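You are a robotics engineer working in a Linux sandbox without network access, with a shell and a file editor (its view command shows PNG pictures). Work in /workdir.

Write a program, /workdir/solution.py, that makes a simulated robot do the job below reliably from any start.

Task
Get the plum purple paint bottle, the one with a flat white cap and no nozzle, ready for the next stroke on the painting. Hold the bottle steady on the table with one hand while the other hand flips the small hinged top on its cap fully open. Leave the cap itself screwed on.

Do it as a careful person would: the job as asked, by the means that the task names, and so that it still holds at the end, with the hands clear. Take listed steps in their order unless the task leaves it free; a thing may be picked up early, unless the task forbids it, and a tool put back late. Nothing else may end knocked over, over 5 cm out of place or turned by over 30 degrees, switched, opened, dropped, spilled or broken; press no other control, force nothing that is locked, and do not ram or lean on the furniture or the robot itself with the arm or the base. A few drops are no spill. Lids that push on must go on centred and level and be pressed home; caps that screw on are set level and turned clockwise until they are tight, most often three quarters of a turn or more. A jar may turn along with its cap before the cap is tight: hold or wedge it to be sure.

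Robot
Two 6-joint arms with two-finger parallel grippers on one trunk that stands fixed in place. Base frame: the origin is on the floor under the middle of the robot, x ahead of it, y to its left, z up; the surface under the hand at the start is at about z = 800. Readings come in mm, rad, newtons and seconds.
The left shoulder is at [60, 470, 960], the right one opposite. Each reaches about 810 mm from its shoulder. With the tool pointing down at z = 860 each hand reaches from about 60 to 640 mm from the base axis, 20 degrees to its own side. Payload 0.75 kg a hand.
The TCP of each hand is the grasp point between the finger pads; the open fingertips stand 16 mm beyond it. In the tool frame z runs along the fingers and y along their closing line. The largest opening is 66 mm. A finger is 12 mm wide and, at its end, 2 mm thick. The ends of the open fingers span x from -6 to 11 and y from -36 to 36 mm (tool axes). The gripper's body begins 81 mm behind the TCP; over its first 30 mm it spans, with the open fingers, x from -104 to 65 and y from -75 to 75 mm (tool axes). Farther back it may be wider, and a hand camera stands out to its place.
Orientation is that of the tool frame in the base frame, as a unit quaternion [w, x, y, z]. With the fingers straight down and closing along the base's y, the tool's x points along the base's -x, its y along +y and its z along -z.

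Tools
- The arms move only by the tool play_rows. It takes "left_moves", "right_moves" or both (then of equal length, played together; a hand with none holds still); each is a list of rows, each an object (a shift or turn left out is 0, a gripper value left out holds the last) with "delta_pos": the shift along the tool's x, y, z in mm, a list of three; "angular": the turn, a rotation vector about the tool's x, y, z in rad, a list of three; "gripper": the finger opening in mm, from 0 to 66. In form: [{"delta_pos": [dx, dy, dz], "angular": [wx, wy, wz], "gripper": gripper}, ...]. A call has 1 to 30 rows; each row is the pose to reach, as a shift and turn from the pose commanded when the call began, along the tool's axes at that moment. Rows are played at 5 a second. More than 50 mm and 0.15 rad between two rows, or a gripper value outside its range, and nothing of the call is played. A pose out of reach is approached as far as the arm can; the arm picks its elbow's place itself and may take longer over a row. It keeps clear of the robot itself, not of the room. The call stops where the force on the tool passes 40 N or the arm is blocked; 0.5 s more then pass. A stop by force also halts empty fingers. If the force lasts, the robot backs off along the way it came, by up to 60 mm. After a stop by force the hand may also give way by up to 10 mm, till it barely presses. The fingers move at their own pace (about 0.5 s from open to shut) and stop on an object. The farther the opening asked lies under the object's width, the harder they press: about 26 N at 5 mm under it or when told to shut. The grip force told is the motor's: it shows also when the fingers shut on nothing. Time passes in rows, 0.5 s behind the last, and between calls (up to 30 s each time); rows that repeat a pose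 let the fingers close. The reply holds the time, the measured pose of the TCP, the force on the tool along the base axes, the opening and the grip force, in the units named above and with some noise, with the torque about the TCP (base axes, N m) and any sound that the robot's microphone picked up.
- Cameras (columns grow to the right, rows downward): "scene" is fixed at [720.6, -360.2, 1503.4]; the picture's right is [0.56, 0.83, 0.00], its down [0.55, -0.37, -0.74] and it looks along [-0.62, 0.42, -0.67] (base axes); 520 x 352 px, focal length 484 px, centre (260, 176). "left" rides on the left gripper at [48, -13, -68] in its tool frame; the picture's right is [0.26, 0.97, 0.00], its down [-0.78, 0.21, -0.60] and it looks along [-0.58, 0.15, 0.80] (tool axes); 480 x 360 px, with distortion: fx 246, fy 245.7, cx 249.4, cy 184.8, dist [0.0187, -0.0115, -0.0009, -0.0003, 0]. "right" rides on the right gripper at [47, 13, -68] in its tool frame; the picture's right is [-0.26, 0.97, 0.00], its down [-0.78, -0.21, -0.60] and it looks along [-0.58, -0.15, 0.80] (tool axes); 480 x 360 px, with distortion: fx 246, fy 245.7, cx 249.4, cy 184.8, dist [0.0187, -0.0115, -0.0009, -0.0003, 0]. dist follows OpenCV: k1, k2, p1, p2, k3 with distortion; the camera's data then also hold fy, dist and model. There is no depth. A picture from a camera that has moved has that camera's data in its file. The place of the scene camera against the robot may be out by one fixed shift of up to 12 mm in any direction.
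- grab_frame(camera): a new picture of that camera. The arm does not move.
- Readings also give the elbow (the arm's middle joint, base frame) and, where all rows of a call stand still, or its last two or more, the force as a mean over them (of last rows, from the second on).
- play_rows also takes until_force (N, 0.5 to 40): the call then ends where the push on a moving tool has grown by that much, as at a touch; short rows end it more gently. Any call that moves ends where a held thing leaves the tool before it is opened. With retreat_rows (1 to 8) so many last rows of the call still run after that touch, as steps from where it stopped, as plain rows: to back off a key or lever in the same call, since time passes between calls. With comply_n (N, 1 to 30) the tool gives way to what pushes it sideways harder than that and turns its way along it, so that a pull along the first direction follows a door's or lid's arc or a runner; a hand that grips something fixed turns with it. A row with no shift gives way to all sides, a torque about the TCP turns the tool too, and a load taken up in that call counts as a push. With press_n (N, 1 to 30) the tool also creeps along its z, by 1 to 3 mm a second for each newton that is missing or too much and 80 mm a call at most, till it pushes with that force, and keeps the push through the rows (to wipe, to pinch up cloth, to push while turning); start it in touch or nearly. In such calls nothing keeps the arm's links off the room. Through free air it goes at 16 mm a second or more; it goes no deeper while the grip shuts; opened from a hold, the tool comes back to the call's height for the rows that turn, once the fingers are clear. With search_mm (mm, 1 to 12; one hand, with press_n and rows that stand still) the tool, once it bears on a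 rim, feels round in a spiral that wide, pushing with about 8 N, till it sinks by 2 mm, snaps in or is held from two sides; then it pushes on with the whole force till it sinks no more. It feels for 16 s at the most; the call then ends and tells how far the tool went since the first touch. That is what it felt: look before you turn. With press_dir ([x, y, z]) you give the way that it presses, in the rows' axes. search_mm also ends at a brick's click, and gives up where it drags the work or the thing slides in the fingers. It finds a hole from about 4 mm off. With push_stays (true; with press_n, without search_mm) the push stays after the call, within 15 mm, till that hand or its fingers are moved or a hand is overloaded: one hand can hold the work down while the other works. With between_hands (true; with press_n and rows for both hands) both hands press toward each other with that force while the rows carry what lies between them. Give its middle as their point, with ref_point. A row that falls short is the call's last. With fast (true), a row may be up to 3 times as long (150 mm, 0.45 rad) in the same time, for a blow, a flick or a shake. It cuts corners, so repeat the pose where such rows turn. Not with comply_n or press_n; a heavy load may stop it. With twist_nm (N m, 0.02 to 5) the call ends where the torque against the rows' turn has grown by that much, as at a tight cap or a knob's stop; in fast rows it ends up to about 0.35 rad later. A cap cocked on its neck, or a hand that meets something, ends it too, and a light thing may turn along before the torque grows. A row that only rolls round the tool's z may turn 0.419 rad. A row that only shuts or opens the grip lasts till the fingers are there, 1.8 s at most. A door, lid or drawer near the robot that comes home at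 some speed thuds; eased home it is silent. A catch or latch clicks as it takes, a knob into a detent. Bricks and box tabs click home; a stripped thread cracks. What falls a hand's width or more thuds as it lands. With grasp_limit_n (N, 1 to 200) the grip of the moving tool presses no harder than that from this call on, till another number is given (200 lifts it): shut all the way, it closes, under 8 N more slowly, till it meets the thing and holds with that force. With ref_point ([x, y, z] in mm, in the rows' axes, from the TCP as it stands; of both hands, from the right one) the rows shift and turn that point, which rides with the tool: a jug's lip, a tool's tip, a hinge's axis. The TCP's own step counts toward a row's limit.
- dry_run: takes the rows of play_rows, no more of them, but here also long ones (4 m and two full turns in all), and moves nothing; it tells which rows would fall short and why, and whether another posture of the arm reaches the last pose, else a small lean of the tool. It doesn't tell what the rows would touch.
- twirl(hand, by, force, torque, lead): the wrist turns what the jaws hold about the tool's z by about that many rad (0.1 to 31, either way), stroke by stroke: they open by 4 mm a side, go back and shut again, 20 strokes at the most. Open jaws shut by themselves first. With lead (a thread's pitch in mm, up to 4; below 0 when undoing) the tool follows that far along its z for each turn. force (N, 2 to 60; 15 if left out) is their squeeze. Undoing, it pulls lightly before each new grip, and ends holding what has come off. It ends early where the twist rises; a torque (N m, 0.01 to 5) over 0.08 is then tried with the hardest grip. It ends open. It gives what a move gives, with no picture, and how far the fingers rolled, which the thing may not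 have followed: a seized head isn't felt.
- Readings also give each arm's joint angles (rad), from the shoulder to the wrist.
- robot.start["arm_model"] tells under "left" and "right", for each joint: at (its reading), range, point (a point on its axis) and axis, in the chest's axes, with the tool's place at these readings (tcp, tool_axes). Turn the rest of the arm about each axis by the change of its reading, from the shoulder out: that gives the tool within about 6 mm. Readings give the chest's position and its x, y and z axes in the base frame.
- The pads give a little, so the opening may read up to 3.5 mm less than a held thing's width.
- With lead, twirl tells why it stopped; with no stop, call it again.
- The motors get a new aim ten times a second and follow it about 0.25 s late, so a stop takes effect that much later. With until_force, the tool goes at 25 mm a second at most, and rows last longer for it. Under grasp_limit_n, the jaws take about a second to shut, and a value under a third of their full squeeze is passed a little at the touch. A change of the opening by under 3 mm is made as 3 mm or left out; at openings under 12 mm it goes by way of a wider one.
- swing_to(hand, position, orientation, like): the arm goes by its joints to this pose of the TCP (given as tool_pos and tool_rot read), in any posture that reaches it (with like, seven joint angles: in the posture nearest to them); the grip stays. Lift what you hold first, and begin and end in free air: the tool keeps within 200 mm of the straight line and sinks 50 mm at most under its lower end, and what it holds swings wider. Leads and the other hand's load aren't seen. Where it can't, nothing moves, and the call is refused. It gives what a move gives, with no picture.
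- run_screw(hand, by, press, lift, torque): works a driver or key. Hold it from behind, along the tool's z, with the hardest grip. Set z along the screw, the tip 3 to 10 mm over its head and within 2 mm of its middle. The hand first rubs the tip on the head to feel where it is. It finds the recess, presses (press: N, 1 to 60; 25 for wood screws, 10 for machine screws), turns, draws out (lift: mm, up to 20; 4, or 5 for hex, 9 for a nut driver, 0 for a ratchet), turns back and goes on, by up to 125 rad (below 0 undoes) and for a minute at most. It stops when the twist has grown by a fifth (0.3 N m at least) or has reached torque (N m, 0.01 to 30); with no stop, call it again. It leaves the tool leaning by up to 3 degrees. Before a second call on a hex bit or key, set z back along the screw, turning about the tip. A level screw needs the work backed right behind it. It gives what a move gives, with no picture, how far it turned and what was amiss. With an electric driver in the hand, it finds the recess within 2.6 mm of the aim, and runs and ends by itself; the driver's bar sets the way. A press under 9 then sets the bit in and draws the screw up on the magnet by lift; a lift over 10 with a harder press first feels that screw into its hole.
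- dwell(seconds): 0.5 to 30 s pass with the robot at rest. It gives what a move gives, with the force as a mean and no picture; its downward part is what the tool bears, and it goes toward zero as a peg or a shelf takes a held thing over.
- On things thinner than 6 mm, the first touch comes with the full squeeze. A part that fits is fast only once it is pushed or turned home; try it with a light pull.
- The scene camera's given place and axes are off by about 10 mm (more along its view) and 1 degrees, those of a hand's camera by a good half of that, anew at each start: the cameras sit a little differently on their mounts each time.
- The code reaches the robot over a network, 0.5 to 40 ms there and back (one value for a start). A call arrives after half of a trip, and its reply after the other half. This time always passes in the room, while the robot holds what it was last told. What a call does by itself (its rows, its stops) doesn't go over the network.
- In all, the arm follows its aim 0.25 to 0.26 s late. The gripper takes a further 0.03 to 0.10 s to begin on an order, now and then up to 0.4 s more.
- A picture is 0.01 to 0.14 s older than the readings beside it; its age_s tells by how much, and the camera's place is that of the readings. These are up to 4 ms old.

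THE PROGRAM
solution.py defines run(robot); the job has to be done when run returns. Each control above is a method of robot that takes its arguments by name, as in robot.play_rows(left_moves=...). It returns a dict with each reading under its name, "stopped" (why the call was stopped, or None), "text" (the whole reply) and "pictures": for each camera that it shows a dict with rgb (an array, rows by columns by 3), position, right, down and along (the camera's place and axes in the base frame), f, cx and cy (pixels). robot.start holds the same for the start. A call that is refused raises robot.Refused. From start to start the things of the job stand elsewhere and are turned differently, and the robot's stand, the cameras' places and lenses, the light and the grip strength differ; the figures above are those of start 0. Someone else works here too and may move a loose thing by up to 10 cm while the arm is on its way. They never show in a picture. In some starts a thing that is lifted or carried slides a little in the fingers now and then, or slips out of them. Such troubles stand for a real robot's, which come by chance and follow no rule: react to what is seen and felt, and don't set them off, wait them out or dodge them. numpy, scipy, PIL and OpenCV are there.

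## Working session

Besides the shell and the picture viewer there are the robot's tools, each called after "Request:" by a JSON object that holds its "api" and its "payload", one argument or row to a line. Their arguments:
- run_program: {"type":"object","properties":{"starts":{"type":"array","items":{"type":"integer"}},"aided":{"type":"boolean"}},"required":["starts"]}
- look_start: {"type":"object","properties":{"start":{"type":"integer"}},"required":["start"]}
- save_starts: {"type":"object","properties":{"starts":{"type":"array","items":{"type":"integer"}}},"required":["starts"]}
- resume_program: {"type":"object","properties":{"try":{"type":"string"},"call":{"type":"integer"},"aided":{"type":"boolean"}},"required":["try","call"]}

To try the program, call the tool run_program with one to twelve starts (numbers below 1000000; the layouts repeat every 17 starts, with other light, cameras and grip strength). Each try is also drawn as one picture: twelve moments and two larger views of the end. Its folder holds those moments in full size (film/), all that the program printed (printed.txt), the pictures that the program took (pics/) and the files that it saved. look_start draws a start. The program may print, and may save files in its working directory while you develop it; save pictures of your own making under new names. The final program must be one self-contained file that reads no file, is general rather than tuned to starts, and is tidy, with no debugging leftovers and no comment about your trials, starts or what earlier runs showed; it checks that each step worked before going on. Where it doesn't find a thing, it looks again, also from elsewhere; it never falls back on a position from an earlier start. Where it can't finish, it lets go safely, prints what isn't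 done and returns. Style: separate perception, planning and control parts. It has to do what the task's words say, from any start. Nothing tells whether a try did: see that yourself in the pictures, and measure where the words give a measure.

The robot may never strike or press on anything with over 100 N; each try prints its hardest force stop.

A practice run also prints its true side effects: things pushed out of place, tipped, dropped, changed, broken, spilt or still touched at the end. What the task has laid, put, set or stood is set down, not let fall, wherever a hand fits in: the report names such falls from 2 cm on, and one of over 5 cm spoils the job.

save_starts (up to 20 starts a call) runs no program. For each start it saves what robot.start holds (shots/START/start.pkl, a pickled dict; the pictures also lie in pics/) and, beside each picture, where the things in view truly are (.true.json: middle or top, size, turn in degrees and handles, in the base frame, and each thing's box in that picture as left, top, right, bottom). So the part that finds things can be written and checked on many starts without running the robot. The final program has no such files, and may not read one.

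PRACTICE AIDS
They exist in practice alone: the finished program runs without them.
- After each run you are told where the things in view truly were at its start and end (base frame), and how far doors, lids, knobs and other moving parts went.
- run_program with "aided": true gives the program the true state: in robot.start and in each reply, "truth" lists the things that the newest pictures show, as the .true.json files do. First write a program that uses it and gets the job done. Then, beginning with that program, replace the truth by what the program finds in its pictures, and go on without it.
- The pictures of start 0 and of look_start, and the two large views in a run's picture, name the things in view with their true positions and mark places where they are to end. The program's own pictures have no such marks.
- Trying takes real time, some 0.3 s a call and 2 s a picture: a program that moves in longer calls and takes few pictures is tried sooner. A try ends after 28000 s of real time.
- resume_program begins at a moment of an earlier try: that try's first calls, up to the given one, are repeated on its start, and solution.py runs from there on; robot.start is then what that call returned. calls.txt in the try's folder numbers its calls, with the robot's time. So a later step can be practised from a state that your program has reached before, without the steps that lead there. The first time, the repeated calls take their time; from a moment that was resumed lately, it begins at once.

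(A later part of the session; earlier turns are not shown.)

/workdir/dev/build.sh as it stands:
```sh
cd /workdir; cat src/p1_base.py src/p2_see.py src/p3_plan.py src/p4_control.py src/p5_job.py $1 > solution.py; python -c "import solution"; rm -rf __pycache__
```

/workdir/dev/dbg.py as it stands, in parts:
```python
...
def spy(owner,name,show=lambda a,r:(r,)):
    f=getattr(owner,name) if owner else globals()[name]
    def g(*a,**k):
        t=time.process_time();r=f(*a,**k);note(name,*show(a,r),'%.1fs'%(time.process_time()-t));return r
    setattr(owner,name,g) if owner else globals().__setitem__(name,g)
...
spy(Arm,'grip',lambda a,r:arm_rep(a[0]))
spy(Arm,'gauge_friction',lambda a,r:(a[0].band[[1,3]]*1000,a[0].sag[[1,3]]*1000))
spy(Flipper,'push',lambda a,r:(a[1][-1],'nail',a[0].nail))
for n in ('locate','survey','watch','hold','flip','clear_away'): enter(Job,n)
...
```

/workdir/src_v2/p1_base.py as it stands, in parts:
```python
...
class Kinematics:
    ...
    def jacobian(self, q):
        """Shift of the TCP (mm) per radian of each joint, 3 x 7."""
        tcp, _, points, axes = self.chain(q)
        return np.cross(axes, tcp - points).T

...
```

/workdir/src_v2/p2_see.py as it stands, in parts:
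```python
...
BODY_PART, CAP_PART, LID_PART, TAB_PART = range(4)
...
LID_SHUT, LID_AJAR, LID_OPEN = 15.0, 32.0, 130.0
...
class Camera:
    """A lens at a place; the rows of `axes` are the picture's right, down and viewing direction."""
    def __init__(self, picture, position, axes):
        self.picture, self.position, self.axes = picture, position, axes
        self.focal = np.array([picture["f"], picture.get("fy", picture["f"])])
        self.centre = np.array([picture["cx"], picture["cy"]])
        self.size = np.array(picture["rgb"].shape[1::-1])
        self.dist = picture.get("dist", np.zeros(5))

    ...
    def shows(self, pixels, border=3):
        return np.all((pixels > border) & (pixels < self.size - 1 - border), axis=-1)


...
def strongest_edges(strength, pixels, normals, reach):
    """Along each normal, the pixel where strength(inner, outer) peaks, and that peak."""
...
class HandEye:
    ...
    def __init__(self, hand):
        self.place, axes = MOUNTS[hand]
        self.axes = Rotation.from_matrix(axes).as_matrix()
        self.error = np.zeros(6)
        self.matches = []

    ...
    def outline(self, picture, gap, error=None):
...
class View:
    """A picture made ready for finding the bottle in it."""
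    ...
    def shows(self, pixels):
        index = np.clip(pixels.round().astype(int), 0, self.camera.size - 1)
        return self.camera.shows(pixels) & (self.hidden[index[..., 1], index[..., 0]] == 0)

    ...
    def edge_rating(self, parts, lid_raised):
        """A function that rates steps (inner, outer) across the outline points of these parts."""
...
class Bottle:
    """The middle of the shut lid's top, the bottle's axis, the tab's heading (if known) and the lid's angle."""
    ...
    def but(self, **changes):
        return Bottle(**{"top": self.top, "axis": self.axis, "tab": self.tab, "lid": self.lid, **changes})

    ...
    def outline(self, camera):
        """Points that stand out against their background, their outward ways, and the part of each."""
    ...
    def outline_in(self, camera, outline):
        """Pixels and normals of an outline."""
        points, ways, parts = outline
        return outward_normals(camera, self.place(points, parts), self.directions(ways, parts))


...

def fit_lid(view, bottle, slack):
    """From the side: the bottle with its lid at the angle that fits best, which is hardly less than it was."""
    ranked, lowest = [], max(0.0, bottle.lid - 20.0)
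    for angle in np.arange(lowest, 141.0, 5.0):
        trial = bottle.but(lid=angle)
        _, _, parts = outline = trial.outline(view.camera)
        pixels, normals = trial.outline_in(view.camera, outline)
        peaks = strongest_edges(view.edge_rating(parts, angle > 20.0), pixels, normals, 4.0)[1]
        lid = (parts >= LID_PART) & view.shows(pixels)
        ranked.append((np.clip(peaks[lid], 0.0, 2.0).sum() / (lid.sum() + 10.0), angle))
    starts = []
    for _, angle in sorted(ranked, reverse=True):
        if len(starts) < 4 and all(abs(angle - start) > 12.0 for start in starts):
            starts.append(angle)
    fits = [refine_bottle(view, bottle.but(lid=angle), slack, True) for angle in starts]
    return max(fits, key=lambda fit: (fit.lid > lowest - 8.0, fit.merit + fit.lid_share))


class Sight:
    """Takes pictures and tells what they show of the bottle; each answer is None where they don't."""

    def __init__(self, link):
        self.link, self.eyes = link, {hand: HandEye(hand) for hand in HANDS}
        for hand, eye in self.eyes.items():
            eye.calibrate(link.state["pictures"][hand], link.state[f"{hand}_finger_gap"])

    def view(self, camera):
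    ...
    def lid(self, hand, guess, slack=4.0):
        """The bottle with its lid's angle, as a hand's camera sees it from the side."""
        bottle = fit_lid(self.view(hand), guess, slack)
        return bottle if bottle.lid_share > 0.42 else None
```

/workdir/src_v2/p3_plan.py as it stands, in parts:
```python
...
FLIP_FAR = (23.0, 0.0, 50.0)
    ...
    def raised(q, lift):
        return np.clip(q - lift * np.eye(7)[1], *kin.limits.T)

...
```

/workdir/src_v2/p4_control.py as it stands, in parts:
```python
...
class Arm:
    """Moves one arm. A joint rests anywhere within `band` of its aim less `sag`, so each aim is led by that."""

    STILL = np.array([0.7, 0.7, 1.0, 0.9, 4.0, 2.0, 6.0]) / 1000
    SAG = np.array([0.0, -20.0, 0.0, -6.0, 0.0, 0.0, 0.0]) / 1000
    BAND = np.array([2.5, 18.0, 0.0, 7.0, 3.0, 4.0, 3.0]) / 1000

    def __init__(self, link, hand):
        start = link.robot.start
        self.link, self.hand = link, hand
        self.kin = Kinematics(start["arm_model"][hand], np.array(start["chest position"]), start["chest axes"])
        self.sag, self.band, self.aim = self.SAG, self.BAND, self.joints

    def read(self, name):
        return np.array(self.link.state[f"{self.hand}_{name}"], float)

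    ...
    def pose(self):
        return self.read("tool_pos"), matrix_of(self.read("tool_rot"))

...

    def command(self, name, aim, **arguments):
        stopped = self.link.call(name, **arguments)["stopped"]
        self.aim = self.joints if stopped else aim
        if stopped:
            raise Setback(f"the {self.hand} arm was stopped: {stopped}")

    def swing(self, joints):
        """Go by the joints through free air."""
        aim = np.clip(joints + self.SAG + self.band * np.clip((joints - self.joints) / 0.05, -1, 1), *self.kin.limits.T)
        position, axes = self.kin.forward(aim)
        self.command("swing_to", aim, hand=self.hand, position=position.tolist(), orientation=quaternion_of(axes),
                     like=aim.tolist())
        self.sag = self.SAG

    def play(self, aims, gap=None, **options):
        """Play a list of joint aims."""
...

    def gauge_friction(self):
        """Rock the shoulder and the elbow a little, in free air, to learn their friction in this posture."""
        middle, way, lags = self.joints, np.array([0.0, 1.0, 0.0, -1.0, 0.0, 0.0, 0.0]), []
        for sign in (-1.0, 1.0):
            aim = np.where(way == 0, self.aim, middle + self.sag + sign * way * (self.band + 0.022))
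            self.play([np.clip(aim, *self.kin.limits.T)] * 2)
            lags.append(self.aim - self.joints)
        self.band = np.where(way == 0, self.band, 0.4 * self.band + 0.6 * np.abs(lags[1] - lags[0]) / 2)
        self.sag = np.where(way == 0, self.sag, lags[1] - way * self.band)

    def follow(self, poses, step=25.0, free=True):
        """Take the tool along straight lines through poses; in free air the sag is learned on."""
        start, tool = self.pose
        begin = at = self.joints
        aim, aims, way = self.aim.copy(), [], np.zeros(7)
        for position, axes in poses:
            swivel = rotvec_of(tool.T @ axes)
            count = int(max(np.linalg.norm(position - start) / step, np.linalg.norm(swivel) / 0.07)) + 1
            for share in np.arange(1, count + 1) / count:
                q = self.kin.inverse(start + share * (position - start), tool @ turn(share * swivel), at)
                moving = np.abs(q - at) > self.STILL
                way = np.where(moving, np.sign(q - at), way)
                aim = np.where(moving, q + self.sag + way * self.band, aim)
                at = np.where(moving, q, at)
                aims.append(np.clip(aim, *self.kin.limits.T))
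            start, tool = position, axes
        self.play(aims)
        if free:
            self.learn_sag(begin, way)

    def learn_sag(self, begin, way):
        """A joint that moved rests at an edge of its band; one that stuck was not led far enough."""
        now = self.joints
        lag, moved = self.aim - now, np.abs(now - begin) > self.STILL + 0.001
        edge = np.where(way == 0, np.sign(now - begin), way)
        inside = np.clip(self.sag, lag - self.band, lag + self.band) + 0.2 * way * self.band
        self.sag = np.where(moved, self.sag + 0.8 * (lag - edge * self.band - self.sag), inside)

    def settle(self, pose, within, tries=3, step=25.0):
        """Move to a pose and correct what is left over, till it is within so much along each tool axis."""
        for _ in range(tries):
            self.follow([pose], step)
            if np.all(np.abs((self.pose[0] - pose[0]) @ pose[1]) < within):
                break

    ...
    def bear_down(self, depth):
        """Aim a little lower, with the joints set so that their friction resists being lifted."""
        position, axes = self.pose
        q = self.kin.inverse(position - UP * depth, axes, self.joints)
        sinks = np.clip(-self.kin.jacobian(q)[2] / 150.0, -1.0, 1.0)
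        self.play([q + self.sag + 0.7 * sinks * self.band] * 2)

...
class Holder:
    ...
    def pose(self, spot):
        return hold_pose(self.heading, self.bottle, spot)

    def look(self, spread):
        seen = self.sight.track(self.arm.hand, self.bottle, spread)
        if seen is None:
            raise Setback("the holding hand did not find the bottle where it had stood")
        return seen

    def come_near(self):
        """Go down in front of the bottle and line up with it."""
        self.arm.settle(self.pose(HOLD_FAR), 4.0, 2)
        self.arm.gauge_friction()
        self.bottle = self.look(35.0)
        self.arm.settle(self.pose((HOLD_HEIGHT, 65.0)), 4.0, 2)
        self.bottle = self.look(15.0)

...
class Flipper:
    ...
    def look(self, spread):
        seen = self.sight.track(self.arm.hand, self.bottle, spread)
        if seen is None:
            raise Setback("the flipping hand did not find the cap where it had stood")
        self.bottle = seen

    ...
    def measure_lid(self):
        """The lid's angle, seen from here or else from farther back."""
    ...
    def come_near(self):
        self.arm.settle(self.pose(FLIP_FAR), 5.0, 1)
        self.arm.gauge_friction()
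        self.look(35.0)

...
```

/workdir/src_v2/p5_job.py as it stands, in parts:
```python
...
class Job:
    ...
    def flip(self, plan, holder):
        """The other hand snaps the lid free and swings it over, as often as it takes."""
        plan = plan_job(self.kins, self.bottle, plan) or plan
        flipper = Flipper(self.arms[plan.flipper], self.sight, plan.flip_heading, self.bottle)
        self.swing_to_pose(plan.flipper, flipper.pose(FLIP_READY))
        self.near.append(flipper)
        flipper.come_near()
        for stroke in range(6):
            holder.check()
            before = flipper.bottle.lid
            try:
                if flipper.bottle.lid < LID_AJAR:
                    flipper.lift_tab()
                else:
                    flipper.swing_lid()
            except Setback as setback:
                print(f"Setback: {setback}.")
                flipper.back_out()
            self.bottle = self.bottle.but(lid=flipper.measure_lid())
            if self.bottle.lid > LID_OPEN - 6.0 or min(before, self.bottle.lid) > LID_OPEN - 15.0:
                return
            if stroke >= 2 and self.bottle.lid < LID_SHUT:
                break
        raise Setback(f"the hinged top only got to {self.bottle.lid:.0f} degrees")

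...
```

```bash
cd /workdir && python - <<'EOF'
import re
p='src/p2_see.py';s=open(p).read()
old=s[s.index('def fit_lid('):s.index('class Sight:')]
new='''def fit_lid(view, bottle, slack):
    """From the side: the bottle with its lid at the angle that fits best; a lid seldom goes back."""
    ranked, lowest = [], bottle.lid - 20.0
    for angle in np.arange(0.0, 141.0, 5.0):
        trial = bottle.but(lid=angle)
        _, _, parts = outline = trial.outline(view.camera)
        pixels, normals = trial.outline_in(view.camera, outline)
        peaks = strongest_edges(view.edge_rating(parts, angle > 20.0), pixels, normals, 4.0)[1]
        lid = (parts >= LID_PART) & view.shows(pixels)
        ranked.append((np.clip(peaks[lid], 0.0, 2.0).sum() / (lid.sum() + 10.0), angle))
    starts = []
    for _, angle in sorted(ranked, reverse=True):
        alike = [start for start in starts if (start < lowest) == (angle < lowest)]
        if len(alike) < (2 if angle < lowest else 4) and all(abs(angle - start) > 12.0 for start in alike):
            starts.append(angle)
    fits = [refine_bottle(view, bottle.but(lid=angle), slack, True) for angle in starts]
    return max(fits, key=lambda fit: (fit.lid > -8.0, fit.merit + fit.lid_share - 0.3 * (fit.lid < lowest)))


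'''
open(p,'w').write(s.replace(old,new))
EOF
cat > dev/v6.py <<'EOF'
exec(open('/workdir/dev/load.py').read())
from multiprocessing import Pool
D=pickle.load(open(sys.argv[1],'rb'))
def one(e):
    v=View(Camera(e['pic'],e['pos'],e['axes']),e['hidden']);fits=[]
    global refine_bottle
    f=refine_bottle
    def g(*a,**k): r=f(*a,**k);fits.append(r);return r
    refine_bottle=g;b=fit_lid(v,Bottle(*e['guess']),4.0);refine_bottle=f
    return '%s %3d guess %3.0f true %s old %3.0f %.2f new %3.0f %.2f %s | '%(e['run'][5:],e['n'],e['guess'][3],e['true'] and round(e['true']),e['fit'][3],e['share'],b.lid,b.lid_share,'***' if abs(b.lid-e['fit'][3])>3 else '')+' '.join('%.0f:%.2f/%.2f'%(x.lid,x.lid_share,x.merit) for x in sorted(fits,key=lambda x:-x.merit-x.lid_share))
with Pool(2) as p: print('\n'.join(p.map(one,D)))
EOF
time OMP_NUM_THREADS=1 python dev/v6.py dev/lids.pkl
```

```text
012_start11  42 guess   0 true 39 old  40 0.66 new  40 0.66  | 40:0.66/0.66 50:0.28/0.55 131:0.23/0.53 70:0.23/0.53
012_start11  48 guess  40 true 129 old 127 0.60 new 127 0.60  | 127:0.60/0.53 127:0.60/0.51 127:0.60/0.51 127:0.60/0.51 1:0.08/0.55
012_start11  51 guess  40 true 130 old 129 0.77 new 128 0.77  | 128:0.77/0.66 128:0.77/0.66 128:0.76/0.66 127:0.75/0.65 -21:0.25/0.62 14:0.03/0.54
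012_start12  40 guess   0 true 52 old  53 0.89 new  53 0.89  | 53:0.89/0.71 41:0.49/0.52 80:0.27/0.48 127:0.25/0.46
012_start12  45 guess  53 true 119 old 117 0.87 new 117 0.85  | 117:0.85/0.59 118:0.84/0.58 118:0.83/0.58 118:0.83/0.58 -31:0.68/0.59 13:0.04/0.50
012_start12  47 guess  53 true 125 old 123 0.91 new 122 0.91  | 122:0.91/0.58 123:0.91/0.58 122:0.90/0.58 122:0.89/0.58 -30:0.68/0.61 -32:0.64/0.60
012_start12  49 guess  53 true 130 old 130 0.97 new 130 0.97  | 130:0.97/0.60 130:0.95/0.59 129:0.95/0.58 -8:0.60/0.54 87:0.33/0.42 28:0.09/0.42
012_start12  52 guess  53 true 130 old 130 0.75 new 130 0.76  | 130:0.76/0.60 130:0.75/0.59 112:0.65/0.59 113:0.64/0.60 -30:0.48/0.60 33:0.13/0.46
012_start13  44 guess   0 true 50 old  48 0.86 new  48 0.86  | 48:0.86/0.81 41:0.50/0.70 68:0.22/0.62 147:0.25/0.59
012_start13  50 guess  48 true 118 old 117 0.78 new 117 0.77  | 117:0.77/0.67 72:0.45/0.62 101:0.36/0.57 86:0.31/0.57 43:0.24/0.59 9:0.00/0.68
012_start13  52 guess  48 true 124 old 122 0.73 new 122 0.73  | 122:0.73/0.68 51:0.55/0.67 35:0.31/0.65 68:0.34/0.60 106:0.24/0.51 10:0.00/0.63
012_start13  54 guess  48 true 130 old 128 0.74 new 128 0.74  | 128:0.74/0.66 71:0.44/0.63 117:0.51/0.55 53:0.47/0.58 39:0.28/0.60 10:0.00/0.60
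012_start13  57 guess  48 true 130 old 129 0.76 new 129 0.77  | 129:0.77/0.71 129:0.76/0.70 129:0.75/0.69 -31:0.56/0.68 32:0.43/0.60 32:0.42/0.60
012_start16  40 guess   0 true 35 old  30 0.54 new  30 0.54  | 30:0.54/0.57 138:0.38/0.62 43:0.37/0.62 53:0.20/0.57
012_start16  52 guess  30 true 51 old  52 0.78 new  52 0.78  | 52:0.78/0.67 40:0.41/0.60 -20:0.30/0.66 82:0.36/0.56 71:0.27/0.54
012_start16  57 guess  52 true 125 old 124 0.85 new 125 0.85  | 125:0.85/0.61 127:0.84/0.61 127:0.86/0.59 41:0.23/0.52 5:0.12/0.59 10:0.08/0.55
012_start16  60 guess  52 true 130 old 132 0.75 new 132 0.76  | 132:0.76/0.67 133:0.76/0.66 132:0.74/0.67 133:0.76/0.65 -17:0.37/0.70 27:0.14/0.57
012_start18  48 guess   0 true 31 old  57 0.38 new  57 0.38  | 57:0.38/0.33 86:0.32/0.32 69:0.31/0.30 107:0.17/0.21
012_start18  50 guess   0 true 31 old  31 0.83 new  31 0.83  | 31:0.83/0.74 31:0.83/0.74 37:0.56/0.68 83:0.29/0.58
012_start18  60 guess  31 true 46 old  46 0.75 new  46 0.75  | 46:0.75/0.48 69:0.26/0.29 79:0.23/0.22 99:0.17/0.25 2:0.08/0.29
012_start18  66 guess  46 true 128 old 129 1.00 new 129 1.00  | 129:1.00/0.66 120:0.62/0.52 100:0.26/0.37 5:0.26/0.33 46:0.20/0.30 48:0.13/0.30
012_start18  69 guess  46 true 130 old 131 0.87 new 131 0.87  | 131:0.87/0.77 66:0.31/0.67 34:0.31/0.67 53:0.31/0.65 117:0.31/0.61 34:0.28/0.63
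012_start26  40 guess   0 true 48 old  48 0.78 new  48 0.78  | 48:0.78/0.72 48:0.64/0.68 38:0.44/0.58 101:0.12/0.54
012_start26  44 guess  48 true 121 old 122 0.94 new 122 0.94  | 122:0.94/0.63 122:0.94/0.63 121:0.91/0.62 121:0.90/0.62 18:0.08/0.54 22:0.08/0.53
012_start26  46 guess  48 true 128 old 127 0.98 new 127 0.98  | 127:0.98/0.60 128:0.96/0.61 128:0.95/0.59 128:0.94/0.60 23:0.08/0.50 27:0.04/0.46
012_start26  49 guess  48 true 130 old 127 0.79 new 127 0.79  | 127:0.79/0.73 128:0.78/0.74 128:0.79/0.72 128:0.77/0.71 -35:0.59/0.62 24:0.13/0.48
012_start5  43 guess   0 true 24 old  25 0.94 new  25 0.94  | 25:0.94/0.73 25:0.94/0.73 91:0.35/0.52 87:0.35/0.50
012_start5  55 guess  25 true 51 old  51 0.82 new  52 0.83  | 52:0.83/0.65 39:0.49/0.63 -31:0.44/0.64 91:0.35/0.55 93:0.31/0.54
012_start5  59 guess  51 true 114 old 114 0.94 new 115 0.94  | 115:0.94/0.54 115:0.94/0.54 115:0.89/0.52 58:0.45/0.46 -15:0.24/0.50 3:0.11/0.46
012_start5  61 guess  51 true 126 old 127 0.96 new 127 0.95  | 127:0.95/0.51 126:0.95/0.51 126:0.93/0.50 -15:0.28/0.47 72:0.39/0.32 5:0.11/0.39
012_start5  64 guess  51 true 130 old 128 0.78 new 128 0.78  | 128:0.78/0.76 128:0.76/0.75 -32:0.52/0.67 96:0.51/0.62 92:0.46/0.64 24:0.08/0.55
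012_start7  42 guess   0 true 55 old  56 0.97 new  56 0.97  | 56:0.97/0.72 61:0.43/0.53 45:0.37/0.58 142:0.31/0.51
012_start7  46 guess  56 true 118 old 118 0.87 new 118 0.87  | 118:0.87/0.62 112:0.66/0.52 56:0.53/0.47 80:0.37/0.43 32:0.26/0.39 29:0.11/0.35
012_start7  48 guess  56 true 130 old 131 0.92 new 131 0.92  | 131:0.92/0.64 127:0.71/0.57 63:0.55/0.47 82:0.37/0.39 29:0.23/0.32 23:0.18/0.26
012_start7  51 guess  56 true 130 old 131 0.74 new 131 0.74  | 131:0.74/0.81 131:0.74/0.81 47:0.32/0.65 27:0.30/0.66 66:0.30/0.65 44:0.29/0.64
014_start100  40 guess   0 true None old  50 0.85 new  50 0.85  | 50:0.85/0.69 63:0.47/0.55 36:0.44/0.54 73:0.25/0.52
014_start100  44 guess  50 true None old 115 0.94 new 115 0.94  | 115:0.94/0.59 116:0.93/0.59 115:0.92/0.59 116:0.91/0.58 -30:0.46/0.63 13:0.04/0.46
014_start100  46 guess  50 true None old 122 0.99 new 122 0.99  | 122:0.99/0.58 123:0.99/0.58 122:0.99/0.58 122:0.98/0.57 5:0.56/0.58 -28:0.48/0.60
014_start100  48 guess  50 true None old 128 0.97 new 127 0.96  | 127:0.96/0.56 128:0.96/0.56 128:0.96/0.56 128:0.96/0.56 -12:0.51/0.54 23:0.12/0.42
014_start100  51 guess  50 true None old 129 0.99 new 129 0.99  | 129:0.99/0.83 130:0.99/0.79 130:0.99/0.79 131:0.99/0.79 -31:0.52/0.69 18:0.04/0.54
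014_start101  38 guess   0 true None old  49 0.81 new  49 0.81  | 49:0.81/0.67 54:0.57/0.63 38:0.50/0.58 120:0.38/0.53
014_start101  42 guess  49 true None old 116 0.84 new 116 0.85  | 116:0.85/0.57 115:0.84/0.55 116:0.81/0.56 -9:0.18/0.59 29:0.08/0.52 36:0.10/0.49
014_start101  44 guess  49 true None old 128 0.78 new 128 0.79  | 128:0.79/0.56 128:0.79/0.55 128:0.76/0.55 -12:0.12/0.60 19:0.08/0.54 26:0.04/0.54
014_start101  47 guess  49 true None old 131 0.69 new 131 0.69  | 131:0.69/0.73 131:0.69/0.73 131:0.69/0.73 131:0.64/0.71 -32:0.58/0.72 25:0.08/0.56
014_start102  39 guess   0 true None old  41 0.78 new  41 0.78  | 41:0.78/0.65 23:0.63/0.64 70:0.29/0.45 70:0.25/0.48
014_start102  43 guess  41 true None old 123 0.98 new 123 0.94  | 123:0.94/0.75 125:0.96/0.71 125:0.98/0.67 123:0.94/0.71 -21:0.36/0.68 6:0.09/0.61
014_start102  45 guess  41 true None old 132 1.00 new 132 1.00  | 132:1.00/0.66 132:1.00/0.66 132:1.00/0.66 132:1.00/0.64 -28:0.60/0.66 -18:0.25/0.60
014_start102  48 guess  41 true None old 129 0.91 new 129 0.91  | 129:0.91/0.76 128:0.91/0.76 128:0.87/0.77 128:0.89/0.75 -32:0.60/0.67 -32:0.54/0.66
014_start103  47 guess   0 true None old  41 0.74 new  41 0.74  | 41:0.74/0.65 60:0.32/0.49 71:0.24/0.48 140:0.13/0.50
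014_start103  53 guess  41 true None old  95 0.44 new  94 0.32  | 94:0.32/0.34 105:0.29/0.30 12:0.24/0.28 8:0.20/0.28 127:0.24/0.22 132:0.28/0.18
014_start103  55 guess  41 true None old  44 0.43 new  13 1.00 *** | 13:1.00/0.70 14:0.97/0.68 50:0.43/0.37 113:0.31/0.33 127:0.23/0.27 47:0.22/0.27
014_start103  57 guess  41 true None old  47 0.45 new  14 0.96 *** | 14:0.96/0.64 14:0.96/0.64 53:0.42/0.35 119:0.33/0.30 139:0.27/0.35 46:0.25/0.29
014_start103  59 guess  41 true None old  61 0.43 new  14 0.94 *** | 14:0.94/0.59 14:0.94/0.59 60:0.42/0.36 136:0.31/0.36 51:0.26/0.33 59:0.20/0.27
014_start103  61 guess  41 true None old  33 0.35 new  15 0.92 *** | 15:0.92/0.92 15:0.92/0.91 39:0.33/0.70 68:0.34/0.67 49:0.24/0.70 81:0.24/0.65
014_start103  63 guess  41 true None old  48 0.30 new  15 0.98 *** | 15:0.98/0.76 30:0.42/0.55 52:0.29/0.51 45:0.31/0.43 83:0.22/0.34 64:0.14/0.29
014_start103  65 guess  41 true None old  40 0.31 new  14 0.90 *** | 14:0.90/0.74 27:0.56/0.69 41:0.30/0.61 96:0.37/0.42 84:0.33/0.43 47:0.14/0.34
014_start103 107 guess  41 true None old 130 0.91 new 131 0.85  | 131:0.85/0.57 119:0.65/0.36 -13:0.35/0.24 41:0.32/0.19 32:0.22/0.15 38:0.19/0.13
014_start103 110 guess  41 true None old  35 0.41 new 114 0.31 *** | -22:0.37/0.79 114:0.31/0.76 72:0.33/0.73 44:0.28/0.75 53:0.29/0.71 9:0.08/0.63
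014_start103 112 guess  41 true None old 129 0.68 new 129 0.68  | 129:0.68/0.74 130:0.68/0.74 21:0.37/0.68 22:0.37/0.63 77:0.35/0.62 -21:0.28/0.63
014_start104  44 guess   0 true None old  52 0.90 new  52 0.90  | 52:0.90/0.60 29:0.43/0.38 42:0.39/0.39 75:0.26/0.45
014_start104  48 guess  52 true None old 119 0.91 new 119 0.91  | 119:0.91/0.67 112:0.56/0.56 28:0.51/0.52 28:0.49/0.50 55:0.45/0.45 125:0.32/0.38
014_start104  50 guess  52 true None old 127 0.96 new 127 0.96  | 127:0.96/0.72 132:0.76/0.64 25:0.50/0.49 26:0.46/0.47 56:0.38/0.43 76:0.28/0.38
014_start104  53 guess  52 true None old 131 0.83 new 131 0.83  | 131:0.83/0.69 131:0.83/0.67 23:0.37/0.51 51:0.29/0.54 18:0.28/0.53 38:0.25/0.50
014_start105  43 guess   0 true None old  48 0.71 new  48 0.71  | 48:0.71/0.72 39:0.41/0.61 91:0.21/0.57 113:0.14/0.55
014_start105  47 guess  48 true None old 128 0.75 new 128 0.75  | 128:0.75/0.50 120:0.73/0.49 118:0.73/0.49 122:0.72/0.49 -16:0.24/0.51 12:0.08/0.42
014_start105  50 guess  48 true None old 129 0.88 new 129 0.88  | 129:0.88/0.81 129:0.89/0.80 129:0.89/0.80 129:0.87/0.78 -32:0.60/0.72 28:0.17/0.61
014_start106  48 guess   0 true None old  53 0.88 new  53 0.88  | 53:0.88/0.77 53:0.87/0.77 28:0.38/0.54 126:0.23/0.60
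014_start106  52 guess  53 true None old 120 0.93 new 120 0.93  | 120:0.93/0.72 120:0.93/0.72 59:0.57/0.63 30:0.48/0.61 42:0.35/0.59 10:0.17/0.58
014_start106  54 guess  53 true None old 128 0.92 new 128 0.92  | 128:0.92/0.72 97:0.57/0.53 60:0.43/0.55 24:0.44/0.53 45:0.31/0.48 14:0.26/0.49
014_start106  57 guess  53 true None old 129 0.80 new 129 0.80  | 129:0.80/0.65 129:0.79/0.67 7:0.70/0.45 79:0.37/0.56 91:0.25/0.54 32:0.29/0.45
014_start107  42 guess   0 true None old  52 0.65 new  52 0.65  | 52:0.65/0.62 40:0.47/0.57 92:0.43/0.56 94:0.40/0.53
014_start107  46 guess  52 true None old 123 0.82 new 123 0.82  | 123:0.82/0.52 123:0.82/0.52 -20:0.28/0.55 80:0.20/0.34 87:0.19/0.35 19:0.04/0.47
014_start107  48 guess  52 true None old 129 0.81 new 129 0.81  | 129:0.81/0.55 129:0.78/0.54 -26:0.41/0.60 83:0.19/0.38 86:0.15/0.39 15:0.04/0.49
014_start107  51 guess  52 true None old 127 0.86 new 127 0.88  | 127:0.88/0.74 127:0.87/0.73 127:0.84/0.74 127:0.84/0.73 -32:0.54/0.64 25:0.18/0.58
014_start108  44 guess   0 true None old  55 0.81 new  55 0.81  | 55:0.81/0.52 24:0.48/0.32 87:0.27/0.33 70:0.20/0.30
014_start108  49 guess  55 true None old 123 0.92 new 123 0.92  | 123:0.92/0.63 78:0.48/0.45 24:0.42/0.39 83:0.22/0.31 139:0.25/0.28 14:0.13/0.26
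014_start108  51 guess  55 true None old 130 0.90 new 131 0.92  | 131:0.92/0.59 125:0.60/0.49 78:0.36/0.45 -3:0.36/0.40 36:0.33/0.39 42:0.31/0.33
014_start108  54 guess  55 true None old 130 0.89 new 130 0.89  | 130:0.89/0.65 130:0.89/0.65 25:0.43/0.50 28:0.35/0.42 92:0.27/0.47 41:0.27/0.45
014_start109  43 guess   0 true None old  56 0.82 new  56 0.82  | 56:0.82/0.74 46:0.44/0.68 35:0.36/0.65 72:0.25/0.61
014_start109  47 guess  56 true None old 117 0.92 new 117 0.92  | 117:0.92/0.72 72:0.41/0.54 120:0.48/0.44 63:0.44/0.46 48:0.29/0.40 22:0.11/0.36
014_start109  49 guess  56 true None old 128 0.95 new 128 0.95  | 128:0.95/0.75 64:0.42/0.51 100:0.39/0.45 104:0.34/0.39 43:0.20/0.36 17:0.12/0.34
014_start109  52 guess  56 true None old 130 0.77 new 130 0.77  | 130:0.77/0.80 130:0.77/0.80 35:0.29/0.68 43:0.32/0.64 43:0.31/0.64 63:0.21/0.65
014_start110  46 guess   0 true None old  49 0.89 new  49 0.89  | 49:0.89/0.78 50:0.89/0.74 28:0.17/0.59 85:0.21/0.51
014_start110  52 guess  49 true None old 125 0.83 new 125 0.83  | 125:0.83/0.75 117:0.65/0.66 78:0.43/0.57 97:0.36/0.48 19:0.25/0.51 16:0.21/0.48
014_start110  55 guess  49 true None old 130 0.84 new 130 0.85  | 130:0.85/0.75 37:0.39/0.70 11:0.37/0.66 24:0.36/0.65 118:0.32/0.68 50:0.20/0.64
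014_start111  44 guess   0 true None old  54 0.62 new  54 0.62  | 54:0.62/0.68 54:0.62/0.66 42:0.45/0.65 169:0.43/0.57
014_start111  49 guess  54 true None old 123 0.95 new 123 0.95  | 123:0.95/0.59 123:0.93/0.58 123:0.92/0.58 124:0.91/0.58 17:0.08/0.50 6:0.08/0.50
014_start111  51 guess  54 true None old 129 0.97 new 129 0.97  | 129:0.97/0.60 129:0.97/0.60 128:0.96/0.59 128:0.96/0.59 15:0.08/0.50 23:0.04/0.44
014_start111  54 guess  54 true None old 133 0.70 new 133 0.70  | 133:0.70/0.64 133:0.68/0.62 114:0.60/0.62 -34:0.56/0.62 110:0.57/0.59 29:0.10/0.47
real	0m41.747s
user	1m16.363s
sys	0m0.180s
```

```bash
cd /workdir && python - <<'EOF'
p='src/p4_control.py';s=open(p).read()
def rep(a,b,n=1):
    global s
    assert s.count(a)==n,(a,s.count(a));s=s.replace(a,b)
rep(s[s.index('    """Moves one arm.'):s.index('    def __init__(self, link, hand):')],'''    """Moves one arm. Weight and friction leave each joint behind its aim, so each aim is led by that lag."""

    STILL = np.array([0.7, 0.7, 1.0, 0.9, 4.0, 2.0, 6.0]) / 1e3
    # The lag of a joint whose angle falls (first row) or rises, and its growth with the hand's reach.
    LAG = np.array([[-3.0, -4.5, 0.0, -7.7, -2.0, -5.0, -4.0], [3.0, 10.6, 0.0, 11.0, 5.0, 3.0, 3.5]]) / 1e3
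    LAG_PER_MM = np.array([[0.0, -70.0, 0.0, -13.0, 0.0, 0.0, 0.0], [0.0, -25.0, 0.0, -17.0, 0.0, 0.0, 0.0]]) / 1e6

''')
rep('self.sag, self.band, self.aim = self.SAG, self.BAND, self.joints','self.lag, self.aim = self.LAG, self.joints')
rep('''    def command(self, name, aim, **arguments):''','''    def aim_for(self, q, way):
        """The aim that brings the joints to q as they fall (way -1) or rise (way 1)."""
        falling, rising = self.lag + self.LAG_PER_MM * abs(self.kin.jacobian(q)[2, 1])
        return np.clip(q + (rising + falling + way * (rising - falling)) / 2, *self.kin.limits.T)

    def command(self, name, aim, **arguments):''')
rep('''        aim = np.clip(joints + self.SAG + self.band * np.clip((joints - self.joints) / 0.05, -1, 1), *self.kin.limits.T)
''','''        self.lag = self.LAG
        aim = self.aim_for(joints, np.clip((joints - self.joints) / 0.05, -1, 1))
''')
rep('''                     like=aim.tolist())
        self.sag = self.SAG
''','''                     like=aim.tolist())
''')
rep(s[s.index('    def gauge_friction(self):'):s.index('    def follow(self')],'')
rep('in free air the sag is learned on.','in free air the lags are learned on.')
rep('''        aim, aims, way = self.aim.copy(), [], np.zeros(7)''','''        aims, way = [self.aim], np.zeros(7)''')
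rep('''                way = np.where(moving, np.sign(q - at), way)
                aim = np.where(moving, q + self.sag + way * self.band, aim)
                at = np.where(moving, q, at)
                aims.append(np.clip(aim, *self.kin.limits.T))
''','''                way, at = np.where(moving, np.sign(q - at), way), np.where(moving, q, at)
                aims.append(np.where(moving, self.aim_for(q, way), aims[-1]))
''')
rep('''        self.play(aims)
        if free:
            self.learn_sag(begin, way)
''','''        self.play(aims[1:])
        if free:
            self.learn_lag(begin, at, way)
''')
rep(s[s.index('    def learn_sag(self'):s.index('    def settle(self')],'''    def learn_lag(self, begin, goal, way):
        """Lead each joint on by part of what it fell short, and a little more where it stuck."""
        now = self.joints
        stuck = (now - begin) * way < self.STILL
        short = np.abs(way) * np.clip(goal - now + 0.002 * way * stuck, -0.015, 0.015)
        self.lag = self.lag + np.where(way == [[-1.0], [1.0]], 0.55, 0.2) * short

''')
rep('''        self.play([q + self.sag + 0.7 * sinks * self.band] * 2)''','''        self.play([self.aim_for(q, 0.7 * sinks)] * 2)''')
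rep('''        self.arm.gauge_friction()
''','',2)
rep('''        self.arm.settle(self.pose(FLIP_FAR), 5.0, 1)
        self.look(35.0)
''','''        """Go down in front of the cap and find it anew, with its lid if that may be raised."""
        self.arm.follow([self.pose(FLIP_FAR)])
        self.look(35.0)
        if self.bottle.lid > 0.0:
            self.measure_lid()
''')
open(p,'w').write(s)

p='src/p2_see.py';s=open(p).read()
rep('return bottle if bottle.lid_share > 0.42 else None','return bottle if bottle.lid_share > 0.5 else None')
open(p,'w').write(s)

p='src/p5_job.py';s=open(p).read()
rep('''            before = flipper.bottle.lid
            try:
                if flipper.bottle.lid < LID_AJAR:
''','''            before = flipper.bottle.lid
            self.bottle = self.bottle.but(lid=max(before, LID_AJAR))
            try:
                if before < LID_AJAR:
''')
open(p,'w').write(s)

p='dev/dbg.py';s=open(p).read()
rep('''spy(Arm,'gauge_friction',lambda a,r:(a[0].band[[1,3]]*1000,a[0].sag[[1,3]]*1000))
''','')
open(p,'w').write(s)
EOF
sed -n 25,135p src/p4_control.py; sh dev/build.sh dev/dbg.py
```

```text
class Arm:
    """Moves one arm. Weight and friction leave each joint behind its aim, so each aim is led by that lag."""

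    STILL = np.array([0.7, 0.7, 1.0, 0.9, 4.0, 2.0, 6.0]) / 1e3
    # The lag of a joint whose angle falls (first row) or rises, and its growth with the hand's reach.
    LAG = np.array([[-3.0, -4.5, 0.0, -7.7, -2.0, -5.0, -4.0], [3.0, 10.6, 0.0, 11.0, 5.0, 3.0, 3.5]]) / 1e3
    LAG_PER_MM = np.array([[0.0, -70.0, 0.0, -13.0, 0.0, 0.0, 0.0], [0.0, -25.0, 0.0, -17.0, 0.0, 0.0, 0.0]]) / 1e6

    def __init__(self, link, hand):
        start = link.robot.start
        self.link, self.hand = link, hand
        self.kin = Kinematics(start["arm_model"][hand], np.array(start["chest position"]), start["chest axes"])
        self.lag, self.aim = self.LAG, self.joints

    def read(self, name):
        return np.array(self.link.state[f"{self.hand}_{name}"], float)

    @property
    def joints(self):
        return self.kin.inverse(*self.pose, self.read("joint angles"))

    @property
    def pose(self):
        return self.read("tool_pos"), matrix_of(self.read("tool_rot"))

    @property
    def gap(self):
        return float(self.read("finger_gap"))

    @property
    def balls(self):
        return arm_balls(self.kin, self.joints)

    def aim_for(self, q, way):
        """The aim that brings the joints to q as they fall (way -1) or rise (way 1)."""
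        falling, rising = self.lag + self.LAG_PER_MM * abs(self.kin.jacobian(q)[2, 1])
        return np.clip(q + (rising + falling + way * (rising - falling)) / 2, *self.kin.limits.T)

    def command(self, name, aim, **arguments):
        stopped = self.link.call(name, **arguments)["stopped"]
        self.aim = self.joints if stopped else aim
        if stopped:
            raise Setback(f"the {self.hand} arm was stopped: {stopped}")

    def swing(self, joints):
        """Go by the joints through free air."""
        self.lag = self.LAG
        aim = self.aim_for(joints, np.clip((joints - self.joints) / 0.05, -1, 1))
        position, axes = self.kin.forward(aim)
        self.command("swing_to", aim, hand=self.hand, position=position.tolist(), orientation=quaternion_of(axes),
                     like=aim.tolist())

    def play(self, aims, gap=None, **options):
        """Play a list of joint aims."""
        aims = self.spaced(aims)
        for first in range(0, len(aims), 30):
            origin, axes = self.kin.forward(self.aim)
            batch, rows = aims[first:first + 30], []
            for position, tool in map(self.kin.forward, batch):
                rows.append({"delta_pos": (axes.T @ (position - origin)).tolist(),
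                             "angular": rotvec_of(axes.T @ tool).tolist()})
                if gap is not None:
                    rows[-1]["gripper"] = float(gap)
            self.command("play_rows", batch[-1], **{f"{self.hand}_moves": rows}, **options)

    def spaced(self, aims):
        """Put in rows wherever a step would be too long for the robot."""
        rows, last = [], self.aim
        for aim in aims:
            (p0, r0), (p1, r1) = self.kin.forward(last), self.kin.forward(aim)
            count = int(max(np.linalg.norm(p1 - p0) / 45.0, np.linalg.norm(rotvec_of(r0.T @ r1)) / 0.13)) + 1
            rows += [last + (aim - last) * k / count for k in range(1, count + 1)]
            last = aim
        return rows

    def follow(self, poses, step=25.0, free=True):
        """Take the tool along straight lines through poses; in free air the lags are learned on."""
        start, tool = self.pose
        begin = at = self.joints
        aims, way = [self.aim], np.zeros(7)
        for position, axes in poses:
            swivel = rotvec_of(tool.T @ axes)
            count = int(max(np.linalg.norm(position - start) / step, np.linalg.norm(swivel) / 0.07)) + 1
            for share in np.arange(1, count + 1) / count:
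                q = self.kin.inverse(start + share * (position - start), tool @ turn(share * swivel), at)
                moving = np.abs(q - at) > self.STILL
                way, at = np.where(moving, np.sign(q - at), way), np.where(moving, q, at)
                aims.append(np.where(moving, self.aim_for(q, way), aims[-1]))
            start, tool = position, axes
        self.play(aims[1:])
        if free:
            self.learn_lag(begin, at, way)

    def learn_lag(self, begin, goal, way):
        """Lead each joint on by part of what it fell short, and a little more where it stuck."""
        now = self.joints
        stuck = (now - begin) * way < self.STILL
        short = np.abs(way) * np.clip(goal - now + 0.002 * way * stuck, -0.015, 0.015)
        self.lag = self.lag + np.where(way == [[-1.0], [1.0]], 0.55, 0.2) * short

    def settle(self, pose, within, tries=3, step=25.0):
        """Move to a pose and correct what is left over, till it is within so much along each tool axis."""
        for _ in range(tries):
            self.follow([pose], step)
            if np.all(np.abs((self.pose[0] - pose[0]) @ pose[1]) < within):
                break

    def shift(self, offsets, step=25.0):
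        """Go through offsets from where the tool is, without turning it."""
```

```bash
cd /workdir && sed -i 's/stuck = (now - begin) \* way < self.STILL/stuck = np.abs(now - begin) < self.STILL/' src/p4_control.py && sh dev/build.sh dev/dbg.py && grep -n "stuck =" solution.py
```

```text
952:        stuck = np.abs(now - begin) < self.STILL
```

Request:
{"api": "run_program", "payload": {
  "starts": [103,120,124,127,128,129,130,131,132,133,134,135]
}}

```text
start 103: the program ran to its end; ended at 75 s after 54 calls; force stops 0; side effects: none; picture: runs/015_start103/film.png
truly, at the start (base frame, mm): plum paint bottle middle [529.0, -114.0, 880.0], turned 122.0 degrees; plum flip top middle [529.0, -114.0, 967.0], turned to -0.0 degrees (shut 0.0, open 130.0); plum bottle cap middle [529.0, -114.0, 956.0], turned 122.0 degrees
truly, at the end (base frame, mm): plum paint bottle middle [529.0, -114.0, 880.0], turned 122.0 degrees; plum flip top middle [505.0, -129.0, 975.0], turned to 130.0 degrees (shut 0.0, open 130.0); plum bottle cap middle [529.0, -114.0, 956.0], turned 122.0 degrees; sky blue cup lid middle [631.0, 284.0, 894.0], turned -90.0 degrees
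truly, parts that move: plum flip top turns from 0 (shut) to 130 (open) degrees: -0 at the start, -0 to 130 on the way, 130 at the end
Done: the hinged top stands open at about 130 degrees.

start 120: the program ran to its end; ended at 74 s after 54 calls; force stops 0; side effects: none; picture: runs/015_start120/film.png
truly, at the start (base frame, mm): plum paint bottle middle [529.0, -114.0, 880.0], turned 122.0 degrees; plum flip top middle [529.0, -114.0, 967.0], turned to -0.0 degrees (shut 0.0, open 130.0); plum bottle cap middle [529.0, -114.0, 956.0], turned 122.0 degrees
truly, at the end (base frame, mm): plum paint bottle middle [530.0, -114.0, 880.0], turned 121.0 degrees; plum flip top middle [506.0, -128.0, 975.0], turned to 130.0 degrees (shut 0.0, open 130.0); plum bottle cap middle [530.0, -114.0, 956.0], turned 121.0 degrees; sky blue cup lid middle [631.0, 284.0, 894.0], turned -90.0 degrees
truly, parts that move: plum flip top turns from 0 (shut) to 130 (open) degrees: -0 at the start, -0 to 130 on the way, 130 at the end
Done: the hinged top stands open at about 130 degrees.

start 124: the program ran to its end; ended at 72 s after 51 calls; force stops 0; side effects: none; picture: runs/015_start124/film.png
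truly, at the start (base frame, mm): plum paint bottle middle [459.0, 74.0, 880.0], turned -23.0 degrees; plum flip top middle [459.0, 74.0, 967.0], turned to -0.0 degrees (shut 0.0, open 130.0); plum bottle cap middle [459.0, 74.0, 956.0], turned -23.0 degrees; sky blue cup lid middle [631.0, 384.0, 894.0], turned -90.0 degrees
truly, at the end (base frame, mm): plum paint bottle middle [459.0, 73.0, 880.0], turned -23.0 degrees; plum flip top middle [470.0, 98.0, 975.0], turned to 130.0 degrees (shut 0.0, open 130.0); plum bottle cap middle [459.0, 73.0, 956.0], turned -23.0 degrees
truly, parts that move: plum flip top turns from 0 (shut) to 130 (open) degrees: -0 at the start, -0 to 130 on the way, 130 at the end; teal nozzle tip turns from 0 (shut) to 130 (open) degrees: -0 at the start, -0 to -0 on the way, -0 at the end
Done: the hinged top stands open at about 127 degrees.

start 127: the program ran to its end; ended at 80 s after 61 calls; force stops 0; side effects: none; picture: runs/015_start127/film.png
truly, at the start (base frame, mm): plum paint bottle middle [488.0, -69.0, 880.0], turned 115.0 degrees; plum flip top middle [488.0, -69.0, 967.0], turned to -0.0 degrees (shut 0.0, open 130.0); plum bottle cap middle [488.0, -69.0, 956.0], turned 115.0 degrees
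truly, at the end (base frame, mm): plum paint bottle middle [488.0, -69.0, 880.0], turned 115.0 degrees; plum flip top middle [463.0, -81.0, 975.0], turned to 130.0 degrees (shut 0.0, open 130.0); plum bottle cap middle [488.0, -69.0, 956.0], turned 115.0 degrees; sky blue cup lid middle [631.0, 284.0, 894.0], turned -90.0 degrees
truly, parts that move: plum flip top turns from 0 (shut) to 130 (open) degrees: -0 at the start, -0 to 130 on the way, 130 at the end
Done: the hinged top stands open at about 130 degrees.

start 128: the program ran to its end; ended at 73 s after 54 calls; force stops 0; side effects: none; picture: runs/015_start128/film.png
truly, at the start (base frame, mm): plum paint bottle middle [561.0, 20.0, 880.0], turned -129.0 degrees; plum flip top middle [561.0, 20.0, 967.0], turned to -0.0 degrees (shut 0.0, open 130.0); plum bottle cap middle [561.0, 20.0, 956.0], turned -129.0 degrees
truly, at the end (base frame, mm): plum paint bottle middle [562.0, 20.0, 880.0], turned -129.0 degrees; plum flip top middle [583.0, 2.0, 975.0], turned to 130.0 degrees (shut 0.0, open 130.0); plum bottle cap middle [562.0, 20.0, 956.0], turned -129.0 degrees
truly, parts that move: plum flip top turns from 0 (shut) to 130 (open) degrees: -0 at the start, -0 to 130 on the way, 130 at the end; teal nozzle tip turns from 0 (shut) to 130 (open) degrees: -0 at the start, -0 to -0 on the way, -0 at the end; mint flip top turns from 0 (shut) to 130 (open) degrees: -0 at the start, -0 to -0 on the way, -0 at the end
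Done: the hinged top stands open at about 132 degrees.

start 129: the program ran to its end; ended at 72 s after 54 calls; force stops 0; side effects: none; picture: runs/015_start129/film.png
truly, at the start (base frame, mm): plum paint bottle middle [436.0, -73.0, 880.0], turned 33.0 degrees; plum flip top middle [436.0, -73.0, 967.0], turned to -0.0 degrees (shut 0.0, open 130.0); plum bottle cap middle [436.0, -73.0, 956.0], turned 33.0 degrees
truly, at the end (base frame, mm): plum paint bottle middle [437.0, -73.0, 880.0], turned 30.0 degrees; plum flip top middle [423.0, -50.0, 975.0], turned to 130.0 degrees (shut 0.0, open 130.0); plum bottle cap middle [437.0, -73.0, 956.0], turned 30.0 degrees
truly, parts that move: plum flip top turns from 0 (shut) to 130 (open) degrees: -0 at the start, -0 to 130 on the way, 130 at the end
Done: the hinged top stands open at about 130 degrees.

start 130: the program ran to its end; ended at 73 s after 52 calls; force stops 0; side effects: none; picture: runs/015_start130/film.png
truly, at the start (base frame, mm): plum paint bottle middle [326.0, -19.0, 880.0], turned -13.0 degrees; plum flip top middle [326.0, -19.0, 967.0], turned to -0.0 degrees (shut 0.0, open 130.0); plum bottle cap middle [326.0, -19.0, 956.0], turned -13.0 degrees
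truly, at the end (base frame, mm): plum paint bottle middle [327.0, -19.0, 880.0], turned -13.0 degrees; plum flip top middle [333.0, 8.0, 975.0], turned to 130.0 degrees (shut 0.0, open 130.0); plum bottle cap middle [327.0, -19.0, 956.0], turned -13.0 degrees; sky blue cup lid middle [581.0, 384.0, 894.0], turned -90.0 degrees; sky blue paint cup middle [581.0, 384.0, 847.0], turned -90.0 degrees
truly, parts that move: plum flip top turns from 0 (shut) to 130 (open) degrees: -0 at the start, -0 to 130 on the way, 130 at the end
Done: the hinged top stands open at about 125 degrees.

start 131: the program ran to its end; ended at 69 s after 52 calls; force stops 0; side effects: none; picture: runs/015_start131/film.png
truly, at the start (base frame, mm): plum paint bottle middle [438.0, 38.0, 880.0], turned -122.0 degrees; plum flip top middle [438.0, 38.0, 967.0], turned to -0.0 degrees (shut 0.0, open 130.0); plum bottle cap middle [438.0, 38.0, 956.0], turned -122.0 degrees
truly, at the end (base frame, mm): plum paint bottle middle [441.0, 37.0, 880.0], turned -122.0 degrees; plum flip top middle [465.0, 23.0, 975.0], turned to 130.0 degrees (shut 0.0, open 130.0); plum bottle cap middle [441.0, 37.0, 956.0], turned -122.0 degrees
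truly, parts that move: plum flip top turns from 0 (shut) to 130 (open) degrees: -0 at the start, -0 to 130 on the way, 130 at the end
Done: the hinged top stands open at about 128 degrees.

start 132: the program ran to its end; ended at 78 s after 56 calls; force stops 0; side effects: none; picture: runs/015_start132/film.png
truly, at the start (base frame, mm): plum paint bottle middle [414.0, -93.0, 880.0], turned 118.0 degrees; plum flip top middle [414.0, -93.0, 967.0], turned to -0.0 degrees (shut 0.0, open 130.0); plum bottle cap middle [414.0, -93.0, 956.0], turned 118.0 degrees
truly, at the end (base frame, mm): plum paint bottle middle [415.0, -93.0, 880.0], turned 116.0 degrees; plum flip top middle [391.0, -105.0, 975.0], turned to 130.0 degrees (shut 0.0, open 130.0); plum bottle cap middle [415.0, -93.0, 956.0], turned 116.0 degrees; sky blue cup lid middle [631.0, 334.0, 894.0], turned -90.0 degrees
truly, parts that move: plum flip top turns from 0 (shut) to 130 (open) degrees: -0 at the start, -0 to 130 on the way, 130 at the end
Done: the hinged top stands open at about 130 degrees.

start 133: the program ran to its end; ended at 72 s after 54 calls; force stops 0; side effects: none; picture: runs/015_start133/film.png
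truly, at the start (base frame, mm): plum paint bottle middle [358.0, -127.0, 880.0], turned -95.0 degrees; plum flip top middle [358.0, -127.0, 967.0], turned to -0.0 degrees (shut 0.0, open 130.0); plum bottle cap middle [358.0, -127.0, 956.0], turned -95.0 degrees; sky blue cup lid middle [581.0, 334.0, 894.0], turned -90.0 degrees; aqua cup lid middle [623.0, 413.0, 886.0], turned 10.0 degrees; mint flip top middle [697.0, 426.0, 969.0], turned to -0.0 degrees (shut 0.0, open 130.0); sky blue paint cup middle [581.0, 334.0, 847.0], turned -90.0 degrees; mint bottle cap middle [697.0, 426.0, 957.0], turned -70.0 degrees
truly, at the end (base frame, mm): plum paint bottle middle [360.0, -129.0, 880.0], turned -91.0 degrees; plum flip top middle [387.0, -129.0, 975.0], turned to 130.0 degrees (shut 0.0, open 130.0); plum bottle cap middle [360.0, -129.0, 956.0], turned -91.0 degrees; sky blue cup lid middle [581.0, 334.0, 894.0], turned -90.0 degrees; sky blue paint cup middle [581.0, 334.0, 847.0], turned -90.0 degrees
truly, parts that move: plum flip top turns from 0 (shut) to 130 (open) degrees: -0 at the start, -0 to 130 on the way, 130 at the end; mint flip top turns from 0 (shut) to 130 (open) degrees: -0 at the start, -0 to -0 on the way, -0 at the end
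Done: the hinged top stands open at about 128 degrees.

start 134: the program ran to its end; ended at 71 s after 51 calls; force stops 0; side effects: none; picture: runs/015_start134/film.png
truly, at the start (base frame, mm): plum paint bottle middle [444.0, -74.0, 880.0], turned -86.0 degrees; plum flip top middle [444.0, -74.0, 967.0], turned to -0.0 degrees (shut 0.0, open 130.0); plum bottle cap middle [444.0, -74.0, 956.0], turned -86.0 degrees
truly, at the end (base frame, mm): plum paint bottle middle [445.0, -75.0, 880.0], turned -86.0 degrees; plum flip top middle [472.0, -73.0, 975.0], turned to 130.0 degrees (shut 0.0, open 130.0); plum bottle cap middle [445.0, -75.0, 956.0], turned -86.0 degrees
truly, parts that move: plum flip top turns from 0 (shut) to 130 (open) degrees: -0 at the start, -0 to 130 on the way, 130 at the end
Done: the hinged top stands open at about 131 degrees.

start 135: the program ran to its end; ended at 66 s after 49 calls; force stops 0; side effects: none; picture: runs/015_start135/film.png
truly, at the start (base frame, mm): plum paint bottle middle [428.0, -26.0, 880.0], turned -19.0 degrees; plum flip top middle [428.0, -26.0, 967.0], turned to -0.0 degrees (shut 0.0, open 130.0); plum bottle cap middle [428.0, -26.0, 956.0], turned -19.0 degrees
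truly, at the end (base frame, mm): plum paint bottle middle [430.0, -25.0, 880.0], turned -18.0 degrees; plum flip top middle [439.0, 1.0, 975.0], turned to 129.6 degrees (shut 0.0, open 130.0); plum bottle cap middle [430.0, -25.0, 956.0], turned -18.0 degrees; sky blue cup lid middle [581.0, 384.0, 894.0], turned -90.0 degrees
truly, parts that move: plum flip top turns from 0 (shut) to 130 (open) degrees: -0 at the start, -0 to 129.6 on the way, 129.6 at the end
Done: the hinged top stands open at about 130 degrees.
```

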